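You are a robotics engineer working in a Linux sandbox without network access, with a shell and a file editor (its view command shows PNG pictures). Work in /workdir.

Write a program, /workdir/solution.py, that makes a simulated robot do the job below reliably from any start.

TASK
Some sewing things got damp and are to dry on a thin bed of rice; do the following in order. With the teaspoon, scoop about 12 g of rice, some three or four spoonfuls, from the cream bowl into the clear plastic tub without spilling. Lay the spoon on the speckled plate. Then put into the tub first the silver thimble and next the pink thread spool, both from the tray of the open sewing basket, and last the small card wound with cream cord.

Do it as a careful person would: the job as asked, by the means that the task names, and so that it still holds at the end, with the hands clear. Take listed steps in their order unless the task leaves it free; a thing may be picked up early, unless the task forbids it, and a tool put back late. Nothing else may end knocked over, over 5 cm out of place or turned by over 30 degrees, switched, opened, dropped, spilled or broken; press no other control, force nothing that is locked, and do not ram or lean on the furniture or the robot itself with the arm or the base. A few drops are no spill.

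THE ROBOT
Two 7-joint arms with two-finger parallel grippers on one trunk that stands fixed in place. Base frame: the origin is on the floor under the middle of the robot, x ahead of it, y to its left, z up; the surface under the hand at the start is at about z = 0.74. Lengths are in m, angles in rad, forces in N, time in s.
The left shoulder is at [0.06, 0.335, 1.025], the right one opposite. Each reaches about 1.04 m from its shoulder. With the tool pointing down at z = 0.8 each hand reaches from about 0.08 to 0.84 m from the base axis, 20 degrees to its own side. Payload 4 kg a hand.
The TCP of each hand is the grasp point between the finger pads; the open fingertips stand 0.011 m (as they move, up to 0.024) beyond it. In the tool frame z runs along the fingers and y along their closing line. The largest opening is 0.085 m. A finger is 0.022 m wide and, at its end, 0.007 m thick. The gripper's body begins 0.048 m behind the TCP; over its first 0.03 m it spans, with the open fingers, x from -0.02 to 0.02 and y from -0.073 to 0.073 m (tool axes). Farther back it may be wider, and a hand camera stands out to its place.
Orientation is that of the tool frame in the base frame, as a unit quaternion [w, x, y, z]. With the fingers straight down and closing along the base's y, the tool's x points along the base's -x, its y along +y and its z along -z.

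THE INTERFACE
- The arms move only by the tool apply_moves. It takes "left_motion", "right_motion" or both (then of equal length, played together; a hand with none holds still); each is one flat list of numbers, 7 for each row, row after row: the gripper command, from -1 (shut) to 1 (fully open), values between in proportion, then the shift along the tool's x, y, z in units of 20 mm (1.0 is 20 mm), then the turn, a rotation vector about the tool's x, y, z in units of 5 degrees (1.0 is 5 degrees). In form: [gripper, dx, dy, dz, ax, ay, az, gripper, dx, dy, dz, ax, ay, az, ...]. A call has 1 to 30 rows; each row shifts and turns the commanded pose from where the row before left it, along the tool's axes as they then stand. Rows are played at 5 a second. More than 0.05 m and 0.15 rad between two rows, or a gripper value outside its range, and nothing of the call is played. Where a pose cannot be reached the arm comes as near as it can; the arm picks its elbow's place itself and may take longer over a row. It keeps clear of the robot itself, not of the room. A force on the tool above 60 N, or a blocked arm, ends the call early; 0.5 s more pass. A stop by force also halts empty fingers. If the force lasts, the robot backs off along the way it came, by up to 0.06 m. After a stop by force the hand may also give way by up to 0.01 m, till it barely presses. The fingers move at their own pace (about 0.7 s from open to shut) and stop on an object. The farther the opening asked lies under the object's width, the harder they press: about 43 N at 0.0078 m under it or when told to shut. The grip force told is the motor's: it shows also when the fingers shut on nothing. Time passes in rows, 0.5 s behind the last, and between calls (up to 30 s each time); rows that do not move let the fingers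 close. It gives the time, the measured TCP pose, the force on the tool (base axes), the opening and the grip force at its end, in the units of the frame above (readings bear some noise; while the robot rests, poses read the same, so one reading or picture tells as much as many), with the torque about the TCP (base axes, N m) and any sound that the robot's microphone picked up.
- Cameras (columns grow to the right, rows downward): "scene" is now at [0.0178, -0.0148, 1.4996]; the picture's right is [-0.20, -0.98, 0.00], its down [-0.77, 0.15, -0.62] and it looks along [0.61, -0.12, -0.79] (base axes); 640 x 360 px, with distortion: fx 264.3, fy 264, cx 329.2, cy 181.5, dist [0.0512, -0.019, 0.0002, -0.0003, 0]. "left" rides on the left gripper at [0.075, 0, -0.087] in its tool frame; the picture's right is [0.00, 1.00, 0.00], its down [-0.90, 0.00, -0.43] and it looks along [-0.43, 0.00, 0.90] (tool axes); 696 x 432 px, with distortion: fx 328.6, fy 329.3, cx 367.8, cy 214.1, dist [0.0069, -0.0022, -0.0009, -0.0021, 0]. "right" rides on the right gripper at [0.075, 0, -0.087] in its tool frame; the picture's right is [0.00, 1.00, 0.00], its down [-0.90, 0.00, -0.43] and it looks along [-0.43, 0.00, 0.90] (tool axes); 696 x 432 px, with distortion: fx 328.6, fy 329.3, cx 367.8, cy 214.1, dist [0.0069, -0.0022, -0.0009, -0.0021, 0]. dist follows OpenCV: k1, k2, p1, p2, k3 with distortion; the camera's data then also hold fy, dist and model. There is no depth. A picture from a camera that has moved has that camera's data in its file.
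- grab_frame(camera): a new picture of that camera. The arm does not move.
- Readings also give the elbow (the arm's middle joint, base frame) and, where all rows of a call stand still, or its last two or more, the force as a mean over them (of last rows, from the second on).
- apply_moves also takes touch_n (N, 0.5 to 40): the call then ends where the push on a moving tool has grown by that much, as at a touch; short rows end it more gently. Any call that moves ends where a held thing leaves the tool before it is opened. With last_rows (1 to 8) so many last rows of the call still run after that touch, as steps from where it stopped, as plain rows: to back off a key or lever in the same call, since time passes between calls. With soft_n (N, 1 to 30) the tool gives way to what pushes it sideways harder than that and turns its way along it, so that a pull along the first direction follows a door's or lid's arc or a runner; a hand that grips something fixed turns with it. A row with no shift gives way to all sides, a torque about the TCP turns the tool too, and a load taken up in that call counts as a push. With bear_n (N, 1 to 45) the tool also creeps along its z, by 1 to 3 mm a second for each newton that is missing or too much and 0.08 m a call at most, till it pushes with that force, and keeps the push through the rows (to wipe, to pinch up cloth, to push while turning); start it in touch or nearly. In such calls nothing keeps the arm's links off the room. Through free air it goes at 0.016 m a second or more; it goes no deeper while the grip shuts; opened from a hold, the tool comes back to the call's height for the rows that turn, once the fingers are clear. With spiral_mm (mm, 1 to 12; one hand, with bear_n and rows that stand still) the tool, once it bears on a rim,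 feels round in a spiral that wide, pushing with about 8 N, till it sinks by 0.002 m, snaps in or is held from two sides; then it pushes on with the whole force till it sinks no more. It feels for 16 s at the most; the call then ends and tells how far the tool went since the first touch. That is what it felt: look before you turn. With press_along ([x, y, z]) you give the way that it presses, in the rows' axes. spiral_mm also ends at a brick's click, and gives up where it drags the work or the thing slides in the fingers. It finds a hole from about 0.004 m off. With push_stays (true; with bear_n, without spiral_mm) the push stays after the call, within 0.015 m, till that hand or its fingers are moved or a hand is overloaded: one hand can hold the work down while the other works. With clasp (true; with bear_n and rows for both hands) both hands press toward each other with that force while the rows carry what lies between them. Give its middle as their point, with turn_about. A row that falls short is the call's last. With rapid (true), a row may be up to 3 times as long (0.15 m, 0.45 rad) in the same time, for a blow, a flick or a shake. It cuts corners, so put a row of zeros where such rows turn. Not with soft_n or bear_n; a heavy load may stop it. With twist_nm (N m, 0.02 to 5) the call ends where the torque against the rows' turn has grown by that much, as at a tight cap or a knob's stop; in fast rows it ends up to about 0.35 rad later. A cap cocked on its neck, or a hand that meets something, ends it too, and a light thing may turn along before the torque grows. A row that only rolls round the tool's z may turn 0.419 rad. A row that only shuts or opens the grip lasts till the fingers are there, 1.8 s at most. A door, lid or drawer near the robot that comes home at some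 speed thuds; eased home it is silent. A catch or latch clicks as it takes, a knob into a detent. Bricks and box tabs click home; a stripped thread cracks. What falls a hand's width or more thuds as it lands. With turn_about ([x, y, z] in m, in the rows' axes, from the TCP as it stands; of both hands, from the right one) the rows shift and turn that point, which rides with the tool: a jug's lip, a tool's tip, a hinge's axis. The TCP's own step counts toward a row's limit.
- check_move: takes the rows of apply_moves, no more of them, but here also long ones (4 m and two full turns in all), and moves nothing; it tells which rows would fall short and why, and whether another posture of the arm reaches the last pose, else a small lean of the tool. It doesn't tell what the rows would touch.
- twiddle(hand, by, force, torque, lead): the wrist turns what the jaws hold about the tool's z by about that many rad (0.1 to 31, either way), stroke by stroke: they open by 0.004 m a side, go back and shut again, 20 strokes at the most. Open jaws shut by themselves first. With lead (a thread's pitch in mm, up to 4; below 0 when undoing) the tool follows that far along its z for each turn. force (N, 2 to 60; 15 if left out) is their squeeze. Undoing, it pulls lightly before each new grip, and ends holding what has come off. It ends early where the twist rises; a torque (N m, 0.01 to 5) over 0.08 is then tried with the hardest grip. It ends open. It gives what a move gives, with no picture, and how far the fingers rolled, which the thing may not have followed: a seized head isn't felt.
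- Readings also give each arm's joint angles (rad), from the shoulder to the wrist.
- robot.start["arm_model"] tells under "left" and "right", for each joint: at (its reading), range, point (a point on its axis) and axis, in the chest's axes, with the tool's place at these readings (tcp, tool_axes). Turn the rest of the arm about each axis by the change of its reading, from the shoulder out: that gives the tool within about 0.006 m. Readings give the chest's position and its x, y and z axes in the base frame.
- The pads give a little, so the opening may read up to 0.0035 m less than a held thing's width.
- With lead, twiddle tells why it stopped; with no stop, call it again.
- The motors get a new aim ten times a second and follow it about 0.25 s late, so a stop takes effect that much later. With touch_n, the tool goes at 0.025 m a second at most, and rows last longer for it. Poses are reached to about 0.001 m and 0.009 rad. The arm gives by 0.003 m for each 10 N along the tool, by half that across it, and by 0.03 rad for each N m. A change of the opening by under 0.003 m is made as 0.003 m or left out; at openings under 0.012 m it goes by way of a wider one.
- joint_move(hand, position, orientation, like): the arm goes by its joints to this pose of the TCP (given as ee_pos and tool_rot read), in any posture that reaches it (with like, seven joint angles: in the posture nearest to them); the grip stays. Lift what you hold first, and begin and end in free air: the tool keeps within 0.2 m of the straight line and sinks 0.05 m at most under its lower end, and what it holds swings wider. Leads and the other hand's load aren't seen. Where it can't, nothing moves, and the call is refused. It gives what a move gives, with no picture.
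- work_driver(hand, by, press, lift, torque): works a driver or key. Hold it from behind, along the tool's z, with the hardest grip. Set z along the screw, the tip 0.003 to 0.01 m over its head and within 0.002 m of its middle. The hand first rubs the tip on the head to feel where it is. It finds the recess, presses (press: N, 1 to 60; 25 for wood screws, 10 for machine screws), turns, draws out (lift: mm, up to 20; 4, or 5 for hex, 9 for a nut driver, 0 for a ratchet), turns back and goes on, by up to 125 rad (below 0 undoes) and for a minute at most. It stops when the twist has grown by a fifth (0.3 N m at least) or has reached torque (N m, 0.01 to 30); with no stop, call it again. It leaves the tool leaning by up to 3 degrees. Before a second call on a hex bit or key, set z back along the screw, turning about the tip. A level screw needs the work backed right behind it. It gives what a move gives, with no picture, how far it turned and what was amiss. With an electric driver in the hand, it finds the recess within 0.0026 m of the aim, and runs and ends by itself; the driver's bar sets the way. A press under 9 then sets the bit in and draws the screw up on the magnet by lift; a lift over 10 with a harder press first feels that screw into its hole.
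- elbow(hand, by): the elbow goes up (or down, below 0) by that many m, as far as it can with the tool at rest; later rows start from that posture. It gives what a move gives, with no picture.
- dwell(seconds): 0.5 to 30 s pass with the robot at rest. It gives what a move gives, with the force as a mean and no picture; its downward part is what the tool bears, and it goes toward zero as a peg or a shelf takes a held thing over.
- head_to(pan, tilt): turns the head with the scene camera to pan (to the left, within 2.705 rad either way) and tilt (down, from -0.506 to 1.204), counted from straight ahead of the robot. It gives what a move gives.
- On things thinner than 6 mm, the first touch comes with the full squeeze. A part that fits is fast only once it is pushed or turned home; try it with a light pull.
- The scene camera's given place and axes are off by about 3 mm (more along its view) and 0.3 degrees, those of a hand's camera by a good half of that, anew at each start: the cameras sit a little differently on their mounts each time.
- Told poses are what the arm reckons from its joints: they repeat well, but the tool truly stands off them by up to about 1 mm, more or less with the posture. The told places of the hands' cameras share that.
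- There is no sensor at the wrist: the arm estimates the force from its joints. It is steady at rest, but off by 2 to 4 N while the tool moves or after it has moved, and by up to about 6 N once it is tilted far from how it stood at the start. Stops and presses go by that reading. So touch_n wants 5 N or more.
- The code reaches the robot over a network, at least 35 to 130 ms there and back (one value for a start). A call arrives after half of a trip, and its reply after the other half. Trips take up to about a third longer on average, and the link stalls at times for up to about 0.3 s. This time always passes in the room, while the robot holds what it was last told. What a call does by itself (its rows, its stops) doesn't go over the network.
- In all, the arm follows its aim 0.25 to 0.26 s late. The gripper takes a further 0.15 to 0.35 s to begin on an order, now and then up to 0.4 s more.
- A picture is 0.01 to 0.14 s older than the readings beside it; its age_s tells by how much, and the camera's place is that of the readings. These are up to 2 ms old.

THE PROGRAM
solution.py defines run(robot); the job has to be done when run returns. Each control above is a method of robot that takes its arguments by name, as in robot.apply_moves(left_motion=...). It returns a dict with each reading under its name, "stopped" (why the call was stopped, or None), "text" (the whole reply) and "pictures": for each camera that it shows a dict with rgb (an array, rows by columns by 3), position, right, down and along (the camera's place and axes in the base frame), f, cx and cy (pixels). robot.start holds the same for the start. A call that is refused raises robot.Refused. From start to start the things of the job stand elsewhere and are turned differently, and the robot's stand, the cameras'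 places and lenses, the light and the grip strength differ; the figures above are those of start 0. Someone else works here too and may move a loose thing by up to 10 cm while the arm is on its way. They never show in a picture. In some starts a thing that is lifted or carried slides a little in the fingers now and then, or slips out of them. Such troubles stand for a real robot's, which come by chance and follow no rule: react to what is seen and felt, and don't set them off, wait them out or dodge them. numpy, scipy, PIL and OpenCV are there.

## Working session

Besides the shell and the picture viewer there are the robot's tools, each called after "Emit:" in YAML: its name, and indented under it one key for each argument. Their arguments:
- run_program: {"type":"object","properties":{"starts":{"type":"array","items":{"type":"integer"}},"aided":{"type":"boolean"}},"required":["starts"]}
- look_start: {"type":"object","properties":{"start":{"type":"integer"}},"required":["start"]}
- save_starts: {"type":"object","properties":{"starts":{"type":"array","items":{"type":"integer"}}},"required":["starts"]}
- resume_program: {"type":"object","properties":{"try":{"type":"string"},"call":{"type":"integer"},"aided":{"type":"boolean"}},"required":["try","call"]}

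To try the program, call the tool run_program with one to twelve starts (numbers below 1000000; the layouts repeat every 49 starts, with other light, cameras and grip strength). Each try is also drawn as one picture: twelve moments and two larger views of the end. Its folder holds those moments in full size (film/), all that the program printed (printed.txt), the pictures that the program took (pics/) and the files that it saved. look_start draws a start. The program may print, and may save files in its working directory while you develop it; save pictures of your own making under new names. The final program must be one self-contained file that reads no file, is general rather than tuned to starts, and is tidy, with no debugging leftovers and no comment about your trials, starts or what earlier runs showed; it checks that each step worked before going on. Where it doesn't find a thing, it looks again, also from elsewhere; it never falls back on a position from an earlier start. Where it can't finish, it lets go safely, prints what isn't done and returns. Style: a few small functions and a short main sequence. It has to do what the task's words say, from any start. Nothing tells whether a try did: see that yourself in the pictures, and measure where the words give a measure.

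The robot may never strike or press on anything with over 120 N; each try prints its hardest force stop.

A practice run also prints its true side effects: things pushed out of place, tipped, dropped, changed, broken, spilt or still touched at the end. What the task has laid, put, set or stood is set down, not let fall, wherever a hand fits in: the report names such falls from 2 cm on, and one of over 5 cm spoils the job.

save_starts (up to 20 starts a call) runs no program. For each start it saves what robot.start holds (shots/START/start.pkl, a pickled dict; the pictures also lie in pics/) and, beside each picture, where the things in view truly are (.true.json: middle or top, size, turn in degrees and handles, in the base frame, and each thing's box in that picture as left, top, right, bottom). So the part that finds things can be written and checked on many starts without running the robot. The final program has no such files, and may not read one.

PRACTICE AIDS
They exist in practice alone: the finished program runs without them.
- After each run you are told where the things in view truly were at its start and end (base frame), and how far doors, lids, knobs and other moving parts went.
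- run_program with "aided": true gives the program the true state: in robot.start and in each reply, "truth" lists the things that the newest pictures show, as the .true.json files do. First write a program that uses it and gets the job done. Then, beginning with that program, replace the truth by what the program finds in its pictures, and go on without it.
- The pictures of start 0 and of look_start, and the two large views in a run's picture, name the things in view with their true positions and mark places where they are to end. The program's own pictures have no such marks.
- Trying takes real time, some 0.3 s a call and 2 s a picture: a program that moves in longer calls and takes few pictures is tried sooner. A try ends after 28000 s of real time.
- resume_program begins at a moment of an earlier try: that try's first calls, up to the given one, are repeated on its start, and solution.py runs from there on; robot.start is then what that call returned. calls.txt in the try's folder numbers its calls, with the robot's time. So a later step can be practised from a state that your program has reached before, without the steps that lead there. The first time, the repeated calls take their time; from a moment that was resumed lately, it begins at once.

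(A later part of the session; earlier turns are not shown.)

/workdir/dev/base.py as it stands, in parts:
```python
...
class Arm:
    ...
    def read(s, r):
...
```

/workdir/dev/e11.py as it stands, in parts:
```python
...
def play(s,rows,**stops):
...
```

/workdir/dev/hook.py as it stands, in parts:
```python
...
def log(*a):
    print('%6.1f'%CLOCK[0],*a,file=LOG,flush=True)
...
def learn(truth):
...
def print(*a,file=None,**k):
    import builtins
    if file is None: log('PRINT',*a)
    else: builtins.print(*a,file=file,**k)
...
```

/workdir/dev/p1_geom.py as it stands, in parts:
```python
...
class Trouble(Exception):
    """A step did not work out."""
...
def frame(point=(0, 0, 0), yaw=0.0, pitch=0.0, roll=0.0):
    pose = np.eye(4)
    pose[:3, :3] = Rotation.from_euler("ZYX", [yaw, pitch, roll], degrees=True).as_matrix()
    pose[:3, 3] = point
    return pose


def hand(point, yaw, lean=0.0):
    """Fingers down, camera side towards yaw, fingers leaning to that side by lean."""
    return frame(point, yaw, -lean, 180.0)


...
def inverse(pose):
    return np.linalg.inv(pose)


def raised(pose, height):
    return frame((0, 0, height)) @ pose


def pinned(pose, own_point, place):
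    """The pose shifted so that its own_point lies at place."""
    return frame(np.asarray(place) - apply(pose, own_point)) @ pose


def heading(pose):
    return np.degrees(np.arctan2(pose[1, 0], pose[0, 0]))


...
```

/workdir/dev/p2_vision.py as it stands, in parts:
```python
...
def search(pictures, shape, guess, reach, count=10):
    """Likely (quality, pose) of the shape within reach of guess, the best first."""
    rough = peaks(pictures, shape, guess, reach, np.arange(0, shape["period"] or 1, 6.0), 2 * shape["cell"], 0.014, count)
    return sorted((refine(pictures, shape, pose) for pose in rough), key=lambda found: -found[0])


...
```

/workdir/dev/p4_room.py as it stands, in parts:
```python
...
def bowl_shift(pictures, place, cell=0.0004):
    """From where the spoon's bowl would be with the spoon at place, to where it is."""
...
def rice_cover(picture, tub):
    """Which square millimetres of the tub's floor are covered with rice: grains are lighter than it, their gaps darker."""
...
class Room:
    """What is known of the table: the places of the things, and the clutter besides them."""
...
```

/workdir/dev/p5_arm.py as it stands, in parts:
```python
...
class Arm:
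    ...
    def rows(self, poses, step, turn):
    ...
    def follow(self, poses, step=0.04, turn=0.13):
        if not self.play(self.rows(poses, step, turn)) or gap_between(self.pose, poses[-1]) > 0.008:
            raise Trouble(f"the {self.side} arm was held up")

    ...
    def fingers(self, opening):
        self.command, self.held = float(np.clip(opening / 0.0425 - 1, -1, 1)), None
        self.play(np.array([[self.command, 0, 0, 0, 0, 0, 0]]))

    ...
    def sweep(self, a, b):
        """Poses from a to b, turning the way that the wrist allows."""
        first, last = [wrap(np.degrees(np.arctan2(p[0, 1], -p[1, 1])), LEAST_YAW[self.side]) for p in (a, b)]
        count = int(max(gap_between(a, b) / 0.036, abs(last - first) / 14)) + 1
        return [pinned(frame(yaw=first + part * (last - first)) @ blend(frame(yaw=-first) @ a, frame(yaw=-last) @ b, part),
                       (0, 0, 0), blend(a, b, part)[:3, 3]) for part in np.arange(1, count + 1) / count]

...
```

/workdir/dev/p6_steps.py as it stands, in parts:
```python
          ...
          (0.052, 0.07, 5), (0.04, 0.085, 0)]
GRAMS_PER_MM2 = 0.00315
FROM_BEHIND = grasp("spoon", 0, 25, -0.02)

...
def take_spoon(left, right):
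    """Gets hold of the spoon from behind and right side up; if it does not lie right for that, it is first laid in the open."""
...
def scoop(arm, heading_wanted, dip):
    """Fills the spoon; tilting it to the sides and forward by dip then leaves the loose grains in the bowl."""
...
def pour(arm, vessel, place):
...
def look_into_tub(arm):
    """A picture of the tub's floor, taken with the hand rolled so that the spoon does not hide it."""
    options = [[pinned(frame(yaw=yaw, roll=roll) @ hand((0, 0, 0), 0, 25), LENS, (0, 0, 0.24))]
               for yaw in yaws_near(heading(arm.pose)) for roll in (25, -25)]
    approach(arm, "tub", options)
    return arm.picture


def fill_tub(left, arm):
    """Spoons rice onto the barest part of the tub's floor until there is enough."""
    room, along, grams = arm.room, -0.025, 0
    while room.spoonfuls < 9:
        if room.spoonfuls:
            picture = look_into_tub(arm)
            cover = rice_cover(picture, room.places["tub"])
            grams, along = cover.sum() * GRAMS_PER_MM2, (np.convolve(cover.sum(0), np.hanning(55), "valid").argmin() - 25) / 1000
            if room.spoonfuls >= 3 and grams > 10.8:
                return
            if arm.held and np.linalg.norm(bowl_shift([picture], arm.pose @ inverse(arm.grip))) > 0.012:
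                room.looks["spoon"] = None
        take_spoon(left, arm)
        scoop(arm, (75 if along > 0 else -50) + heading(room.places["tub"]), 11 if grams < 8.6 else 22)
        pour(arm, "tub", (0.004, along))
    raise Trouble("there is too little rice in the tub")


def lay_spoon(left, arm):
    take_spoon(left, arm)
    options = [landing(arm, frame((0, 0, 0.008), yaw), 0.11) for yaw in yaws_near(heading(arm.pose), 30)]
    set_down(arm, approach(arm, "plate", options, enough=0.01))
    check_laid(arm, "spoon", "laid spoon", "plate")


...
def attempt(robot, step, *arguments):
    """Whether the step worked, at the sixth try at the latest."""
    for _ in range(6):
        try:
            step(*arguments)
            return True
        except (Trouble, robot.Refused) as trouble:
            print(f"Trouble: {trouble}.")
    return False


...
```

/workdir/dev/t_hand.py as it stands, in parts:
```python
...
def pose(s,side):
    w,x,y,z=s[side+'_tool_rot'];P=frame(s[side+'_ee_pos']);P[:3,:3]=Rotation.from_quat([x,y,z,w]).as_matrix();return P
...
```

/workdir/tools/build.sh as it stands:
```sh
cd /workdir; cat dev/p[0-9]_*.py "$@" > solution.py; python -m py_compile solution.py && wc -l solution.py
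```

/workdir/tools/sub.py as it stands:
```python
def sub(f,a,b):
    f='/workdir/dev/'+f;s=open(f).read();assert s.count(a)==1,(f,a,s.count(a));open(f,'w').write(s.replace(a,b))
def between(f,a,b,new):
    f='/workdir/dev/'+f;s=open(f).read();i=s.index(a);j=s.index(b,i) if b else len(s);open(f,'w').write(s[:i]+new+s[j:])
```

```bash
cd /workdir && sed -n '104,128p;155,160p;221,228p' runs/041_start93/log.txt | cut -c1-200; sed -n '54,64p' runs/041_start93/log.txt | cut -c1-150
```

```text
 179.7    r (664 -335 796) yaw -30 gap 0.014 elb (348 -228 1314) q [0.4, 0.8, 0.4, 1.7, -0.0, 0.3, -0.6] 
 180.4    r (665 -335 807) yaw -30 gap 0.014 elb (344 -232 1319) q [0.4, 0.8, 0.4, 1.7, -0.0, 0.4, -0.6] 
 180.4 >> look_for spoon
 182.2    r (643 -248 870) yaw -30 gap 0.014 elb (284 -178 1347) q [0.6, 0.7, 0.5, 1.7, -0.0, 0.5, -0.8] 
 182.2 MOVED teaspoon (819 -155 860) -> (684 -345 747) yaw -30.0 tilt 3
 183.9    r (650 -327 869) yaw -30 gap 0.014 elb (301 -229 1355) q [0.4, 0.7, 0.4, 1.7, -0.0, 0.5, -0.6] 
 185.6    r (579 -361 870) yaw -30 gap 0.014 elb (262 -250 1385) q [0.4, 0.5, 0.5, 2.0, 0.0, 0.3, -0.6] 
 185.6 FIND spoon True 0.39 (-1 1) -0 cpu 4
 185.6 >> press_flat
 190.7    r (579 -361 870) yaw -30 gap 0.0 elb (262 -249 1385) q [0.4, 0.5, 0.5, 2.0, 0.0, 0.3, -0.6] 
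 192.3    r (631 -314 817) yaw -30 gap 0.0 elb (316 -210 1336) q [0.5, 0.7, 0.4, 1.8, -0.0, 0.3, -0.7] 
 192.3 CONFIRM spoon True 0.31 (-2 1) -0
 193.4    r (629 -314 787) yaw -30 gap 0.0 elb (334 -209 1320) q [0.4, 0.8, 0.4, 1.8, -0.0, 0.3, -0.7] 
 195.3    r (630 -313 769) yaw -30 gap 0.0 elb (344 -204 1309) q [0.4, 0.8, 0.4, 1.8, -0.0, 0.2, -0.7] ['stopped in row 6 (right hand): the force on the tool changed by as much as was asked; the ']
 197.0    r (630 -314 817) yaw -30 gap 0.0 elb (316 -209 1336) q [0.5, 0.7, 0.4, 1.8, -0.0, 0.3, -0.7] 
 197.0 >> pick spoon
 198.4    r (630 -314 817) yaw -30 gap 0.022 elb (316 -209 1336) q [0.5, 0.7, 0.4, 1.8, -0.0, 0.3, -0.7] 
 199.6    r (656 -329 817) yaw -30 gap 0.022 elb (332 -224 1328) q [0.4, 0.8, 0.4, 1.7, -0.0, 0.4, -0.6] 
 199.6 CONFIRM spoon True 0.40 (-2 1) -0
 200.8    r (656 -328 788) yaw -30 gap 0.022 elb (348 -222 1312) q [0.4, 0.8, 0.4, 1.7, -0.0, 0.3, -0.6] 
 202.6    r (656 -329 766) yaw -30 gap 0.022 elb (359 -217 1298) q [0.4, 0.9, 0.4, 1.7, -0.1, 0.2, -0.6] 
 204.3    r (656 -329 767) yaw -30 gap 0.008 elb (359 -217 1298) q [0.4, 0.9, 0.4, 1.7, -0.1, 0.2, -0.6] 
 206.0    r (655 -330 814) yaw -30 gap 0.0 elb (334 -223 1326) q [0.4, 0.8, 0.4, 1.7, -0.0, 0.4, -0.6] ['stopped in row 4 (right hand): the held thing left the tool; the commanded pose is now the']
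 206.0 TROUBLE pick the spoon slipped out
 206.0 PRINT Trouble: the spoon slipped out.
 254.1 CONFIRM spoon True 0.41 (-2 1) 0
 255.2    r (646 -321 787) yaw -32 gap 0.022 elb (342 -208 1312) q [0.4, 0.8, 0.4, 1.7, -0.0, 0.3, -0.7] 
 257.0    r (646 -321 767) yaw -32 gap 0.022 elb (353 -205 1299) q [0.4, 0.9, 0.4, 1.7, -0.1, 0.3, -0.7] 
 262.5    r (647 -321 767) yaw -31 gap 0.008 elb (354 -206 1299) q [0.4, 0.9, 0.4, 1.7, -0.1, 0.2, -0.7] 
 264.0    r (646 -321 815) yaw -31 gap 0.0 elb (327 -216 1330) q [0.4, 0.8, 0.4, 1.7, 0.0, 0.4, -0.7] ['stopped in row 4 (right hand): the held thing left the tool; the commanded pose is now the']
 264.0 TROUBLE pick the spoon slipped out
 357.0 CONFIRM spoon True 0.42 (-2 1) -0
 358.0    r (632 -314 788) yaw -30 gap 0.022 elb (335 -210 1320) q [0.4, 0.8, 0.4, 1.8, 0.0, 0.3, -0.7] 
 359.8    r (632 -313 766) yaw -30 gap 0.0225 elb (347 -208 1307) q [0.4, 0.8, 0.4, 1.8, 0.0, 0.2, -0.7] 
 361.3    r (632 -313 767) yaw -30 gap 0.008 elb (347 -206 1307) q [0.4, 0.8, 0.4, 1.8, 0.0, 0.2, -0.7] 
 362.7    r (632 -313 814) yaw -30 gap 0.008 elb (320 -218 1336) q [0.4, 0.7, 0.4, 1.8, 0.0, 0.3, -0.7] 
 362.7 >> scoop
 365.3    r (537 -102 856) yaw -45 gap 0.008 elb (199 -71 1325) q [1.1, 0.8, 0.7, 1.6, -0.0, 0.8, -1.4] 
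 365.3 INHAND 63 spoon off (2 -0 0) tilt 2 vs 0
  95.2 >> pick spoon
  96.3    r (674 -341 806) yaw -30 gap 0.022 elb (379 -304 1298) q [0.1, 0.9, 0.1, 1.4, -0.0, 0.8, -0.5] 
  97.9    r (663 -336 817) yaw -30 gap 0.022 elb (338 -241 1328) q [0.3, 0.8, 0.3, 1.7, 0.1, 0.4, -0.7] 
  97.9 MOVED teaspoon (403 44 747) -> (691 -352 747) yaw -31.0 tilt 5
  97.9 CONFIRM spoon True 0.56 (-2 2) -0
  99.1    r (664 -335 787) yaw -31 gap 0.022 elb (354 -228 1308) q [0.4, 0.8, 0.4, 1.7, 0.1, 0.3, -0.7] 
 100.9    r (663 -334 767) yaw -31 gap 0.022 elb (364 -226 1296) q [0.3, 0.9, 0.4, 1.7, 0.0, 0.3, -0.8] 
 102.2    r (663 -334 767) yaw -31 gap 0.008 elb (364 -226 1296) q [0.3, 0.9, 0.4, 1.7, 0.0, 0.3, -0.8] 
 103.6    r (662 -334 814) yaw -31 gap 0.008 elb (339 -233 1324) q [0.4, 0.8, 0.4, 1.7, 0.1, 0.4, -0.7] 
 103.6 >> scoop
 106.4    r (538 -101 857) yaw -45 gap 0.008 elb (205 -78 1329) q [1.1, 0.8, 0.6, 1.6, 0.0, 0.8, -1.4] 
```

```bash
cd /workdir && python - <<'E'
import glob,re
for d in sorted(glob.glob('runs/02[6-9]*')+glob.glob('runs/03[0-6]*')+glob.glob('runs/04[01]*')):
    try: L=open(d+'/log.txt').read().split('\n')
    except: continue
    out=[];pf=False;t0=None;prev=None;name=None
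    for l in L:
        m=re.match(r' *([\d.]+) +(.*)',l)
        if not m: continue
        t,r=float(m[1]),m[2]
        if r.startswith('>> press_flat'): pf=True
        if r.startswith('>> pick '): name=r[8:];t0=None;out.append(name[:3]+'P'*pf);pf=False
        g=re.search(r'gap ([\d.]+)',r)
        if name and g and t0 is None and abs(float(g[1])-{'spoon':.008,'thimble':.018,'spool':.029,'card':.06}[name])<.004: t0=t
        if 'slipped out' in r and r.startswith('PRINT') and out: out[-1]+='!%.1f'%(t-t0)
    if any('!' in o or 'P' in o for o in out): print(d[5:],' '.join(out))
E
```

```text
026_start40 spo spo spo spo!1.3 spo
026_start42 spo!67.4 spo
027_start32 spo spo spo thi thi!3.3 thi spo spo car
033_start58 spo thi thi spo spo car!5.8 car
036_start65 spo!1.6 spo spo spo thi thi spo spo car
036_start66 spo spo spo spo spo spo!40.3 spo spo spo spo thi thi spo spo car car car car
036_start71 spo!1.3 spo spo spo spo spo spo thi thi spo spo car
041_start83 spo spo spoP spo!1.6 spoP thi thi spo spo car
041_start84 spo spo spoP thi thi spo spo car
041_start86 spo spo spoP spoP thi thi spo spo car
041_start89 spo spo spoP spoP thi thi spo spo car
041_start93 spo spo spoP!1.7 spoP!1.5 spoP!1.2 spoP thi thi spo spo car
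```

```bash
cd /workdir && cp -r dev dev_bak2 2>/dev/null; python - <<'E'
exec(open('/workdir/tools/sub.py').read())
sub('p6_steps.py','GRAMS_PER_MM2 = 0.00315\n','RICE_WANTED = 12.0\nGRAMS_PER_MM2 = 0.00336     # of covered floor\nGRAMS_PILED = 0.8           # of each spoonful after the third, which partly falls on rice\n')
between('p6_steps.py','def fill_tub(','def lay_spoon(','''def fill_tub(left, arm):
    """Spoons rice onto the barest part of the tub's floor; the less is missing, the more of each spoonful is tipped back."""
    room, along, grams = arm.room, -0.016, 0
    while True:
        if room.spoonfuls:
            picture = look_into_tub(arm)
            cover = rice_cover(picture, room.places["tub"])
            grams = cover.sum() * GRAMS_PER_MM2 + GRAMS_PILED * max(room.spoonfuls - 3, 0)
            along = np.clip(np.convolve(cover.sum(0), np.hanning(55), "valid").argmin() - 25, -16, 22) / 1000
            if room.spoonfuls >= 3 and grams > RICE_WANTED - 1:
                return
            if arm.held and np.linalg.norm(bowl_shift([picture], arm.pose @ inverse(arm.grip))) > 0.012:
                room.looks["spoon"] = None
        if room.spoonfuls >= 9:
            raise Trouble("there is too little rice in the tub")
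        take_spoon(left, arm)
        dip = np.interp((RICE_WANTED - grams) / max(3 - room.spoonfuls, 1), (1, 4), (26, 11))
        scoop(arm, (75 if along > 0 else -50) + heading(room.places["tub"]), dip)
        pour(arm, "tub", (0.004, along))


''')
sub('p6_steps.py','at the sixth try at the latest."""\n    for _ in range(6):','at the tenth try at the latest."""\n    for _ in range(10):')
E
grep -n -A26 "^def fill_tub" dev/p6_steps.py | tail -8; cat tools/sub.py
cat > dev/e12.py <<'E'


def run(robot):
    learn(robot.start.get('truth'));learn(robot.start.get('truth'))
    room=Room();left,arm=Arm(robot,'left',room),Arm(robot,'right',room)
    attempt(robot,survey,left,arm);attempt(robot,fill_tub,left,arm);attempt(robot,lay_spoon,left,arm)
    log('DUMP')
    arm.fingers(.03)
    arm.follow([raised(arm.pose,1.0-arm.pose[2,3])])
    arm.follow(arm.sweep(arm.pose,hand((.72,-.17,1.0),90)))
    T=room.places['tub'][:3,3]
    x,y=T[0]-.041,T[1]
    arm.follow([hand((x,y,.84),90)]);arm.follow([hand((x,y,.79),90)],step=.01)
    arm.fingers(0)
    arm.follow([hand((x,y,.9),90)],step=.02)
    arm.follow([hand((.66,-.42,.98),90)],step=.03)
    P=arm.pose
    R=lambda a:pinned(frame(pitch=-a)@P,(0,0,0),P[:3,3]+(.16*a/130,0,.1*a/130))
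    arm.play(arm.rows([R(40),R(80),R(110),R(135)],.04,.1))
    P=arm.pose
    arm.play(arm.rows([raised(P,.035),P]*4,.04,.1))
E
sh tools/build.sh dev/hook.py dev/e12.py
```

```text
323-
324-
325-def lay_spoon(left, arm):
326-    take_spoon(left, arm)
327-    options = [landing(arm, frame((0, 0, 0.008), yaw), 0.11) for yaw in yaws_near(heading(arm.pose), 30)]
328-    set_down(arm, approach(arm, "plate", options, enough=0.01))
329-    check_laid(arm, "spoon", "laid spoon", "plate")
330-
def sub(f,a,b):
    f='/workdir/dev/'+f;s=open(f).read();assert s.count(a)==1,(f,a,s.count(a));open(f,'w').write(s.replace(a,b))
def between(f,a,b,new):
    f='/workdir/dev/'+f;s=open(f).read();i=s.index(a);j=s.index(b,i) if b else len(s);open(f,'w').write(s[:i]+new+s[j:])
1163 solution.py
```

Emit:
run_program:
  starts: [119,139]
  aided: true

```text
start 119: the program ran to its end; ended at 263 s after 166 calls; force stops 0; side effects: notions tub tipped; spilled 12 ml or g; notions tub was pushed out of place; notions tub is still touched; something was spilt; picture: runs/053_start119/film.png
truly, at the start (base frame, m): teaspoon middle [0.317, -0.026, 0.747], turned -118.0 degrees; cereal bowl middle [0.59, -0.2, 0.774], turned 90.0 degrees; notions tub middle [0.77, -0.18, 0.765], turned 90.0 degrees; plate middle [0.36, -0.542, 0.753], turned 170.0 degrees; thread spool middle [0.785, 0.35, 0.825], turned 90.0 degrees; card of piping cord middle [0.514, -0.053, 0.755], turned -175.0 degrees; starch can cap middle [0.498, 0.342, 0.864], turned 100.0 degrees; steam iron middle [0.66, 0.169, 0.863], turned -81.0 degrees; thread spool middle [0.65, 0.275, 0.825], turned 90.0 degrees; starch can middle [0.498, 0.342, 0.803], turned 100.0 degrees; thread spool middle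 [0.605, 0.362, 0.825], turned 90.0 degrees; drinking glass middle [0.405, -0.178, 0.814], turned 90.0 degrees; steam iron cord middle [0.428, 0.272, 0.749]; notions tray middle [0.69, 0.319, 0.821], turned 90.0 degrees; sewing basket middle [0.69, 0.319, 0.784], turned 90.0 degrees; sewing basket lid middle [0.69, 0.461, 0.914], turned to 108.0 degrees (shut 0.0, open 108.0)
truly, at the end (base frame, m): teaspoon middle [0.358, -0.545, 0.755], turned 90.0 degrees; cereal bowl middle [0.59, -0.2, 0.774], turned 90.0 degrees; notions tub middle [0.815, -0.419, 1.14], turned 90.0 degrees; plate middle [0.36, -0.542, 0.753], turned 170.0 degrees; thimble middle [0.725, 0.375, 0.82], turned 90.0 degrees; thread spool middle [0.785, 0.35, 0.825], turned 90.0 degrees; card of piping cord middle [0.514, -0.053, 0.755], turned -175.0 degrees; sewing basket lid middle [0.69, 0.461, 0.914], turned to 108.0 degrees (shut 0.0, open 108.0); starch can cap middle [0.498, 0.342, 0.864], turned 100.0 degrees; thread spool middle [0.605, 0.362, 0.825], turned 90.0 degrees; thread spool middle [0.65, 0.275, 0.825], turned 90.0 degrees; notions tray middle [0.69, 0.319, 0.821], turned 90.0 degrees; starch can middle [0.498, 0.342, 0.803], turned 100.0 degrees; steam iron middle [0.66, 0.169, 0.863], turned -81.0 degrees; elastic roll middle [0.765, 0.272, 0.824], turned 90.0 degrees; sewing basket middle [0.69, 0.319, 0.784], turned 90.0 degrees
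truly, parts that move: sewing basket lid turns from 0 (shut) to 108 (open) degrees: 108 at the start, 108 to 108 on the way, 108 at the end; steam iron heat dial turns from 0 (shut) to 270 (open) degrees: 0 at the start, 0 to 0 on the way, 0 at the end

start 139: the program ran to its end; ended at 281 s after 176 calls; force stops 0; side effects: notions tub tipped; spilled 10 ml or g; notions tub was pushed out of place; notions tub is still touched; something was spilt; picture: runs/053_start139/film.png
truly, at the start (base frame, m): teaspoon middle [0.264, 0.032, 0.747], turned 170.0 degrees; cereal bowl middle [0.54, -0.15, 0.774], turned 90.0 degrees; notions tub middle [0.72, -0.13, 0.765], turned 90.0 degrees; plate middle [0.344, -0.44, 0.753], turned -115.0 degrees; thimble middle [0.675, 0.425, 0.82], turned 90.0 degrees; thread spool middle [0.735, 0.4, 0.825], turned 90.0 degrees; card of piping cord middle [0.387, 0.119, 0.755], turned -12.0 degrees; drinking glass middle [0.355, -0.128, 0.814], turned 90.0 degrees; starch can cap middle [0.448, 0.392, 0.864], turned 100.0 degrees; steam iron middle [0.61, 0.219, 0.863], turned -81.0 degrees; thread spool middle [0.6, 0.325, 0.825], turned 90.0 degrees; starch can middle [0.448, 0.392, 0.803], turned 100.0 degrees; steam iron cord middle [0.378, 0.322, 0.749]; thread spool middle [0.555, 0.412, 0.825], turned 90.0 degrees; notions tray middle [0.64, 0.369, 0.821], turned 90.0 degrees; elastic roll middle [0.715, 0.322, 0.824], turned 90.0 degrees
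truly, at the end (base frame, m): teaspoon middle [0.345, -0.438, 0.754], turned 60.0 degrees; cereal bowl middle [0.54, -0.15, 0.774], turned 90.0 degrees; notions tub middle [0.817, -0.421, 1.141], turned 90.0 degrees; plate middle [0.344, -0.44, 0.753], turned -115.0 degrees; thimble middle [0.675, 0.425, 0.82], turned 90.0 degrees; thread spool middle [0.735, 0.4, 0.825], turned 90.0 degrees; card of piping cord middle [0.387, 0.119, 0.755], turned -12.0 degrees; sewing basket lid middle [0.64, 0.511, 0.914], turned to 108.0 degrees (shut 0.0, open 108.0); thread spool middle [0.6, 0.325, 0.825], turned 90.0 degrees; starch can cap middle [0.448, 0.392, 0.864], turned 100.0 degrees; thread spool middle [0.555, 0.412, 0.825], turned 90.0 degrees; notions tray middle [0.64, 0.369, 0.821], turned 90.0 degrees; steam iron middle [0.61, 0.219, 0.863], turned -81.0 degrees; elastic roll middle [0.715, 0.322, 0.824], turned 90.0 degrees; sewing basket middle [0.64, 0.369, 0.784], turned 90.0 degrees; starch can middle [0.448, 0.392, 0.803], turned 100.0 degrees
truly, parts that move: sewing basket lid turns from 0 (shut) to 108 (open) degrees: 108 at the start, 108 to 108 on the way, 108 at the end; steam iron heat dial turns from 0 (shut) to 270 (open) degrees: 0 at the start, 0 to 0 on the way, 0 at the end
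```

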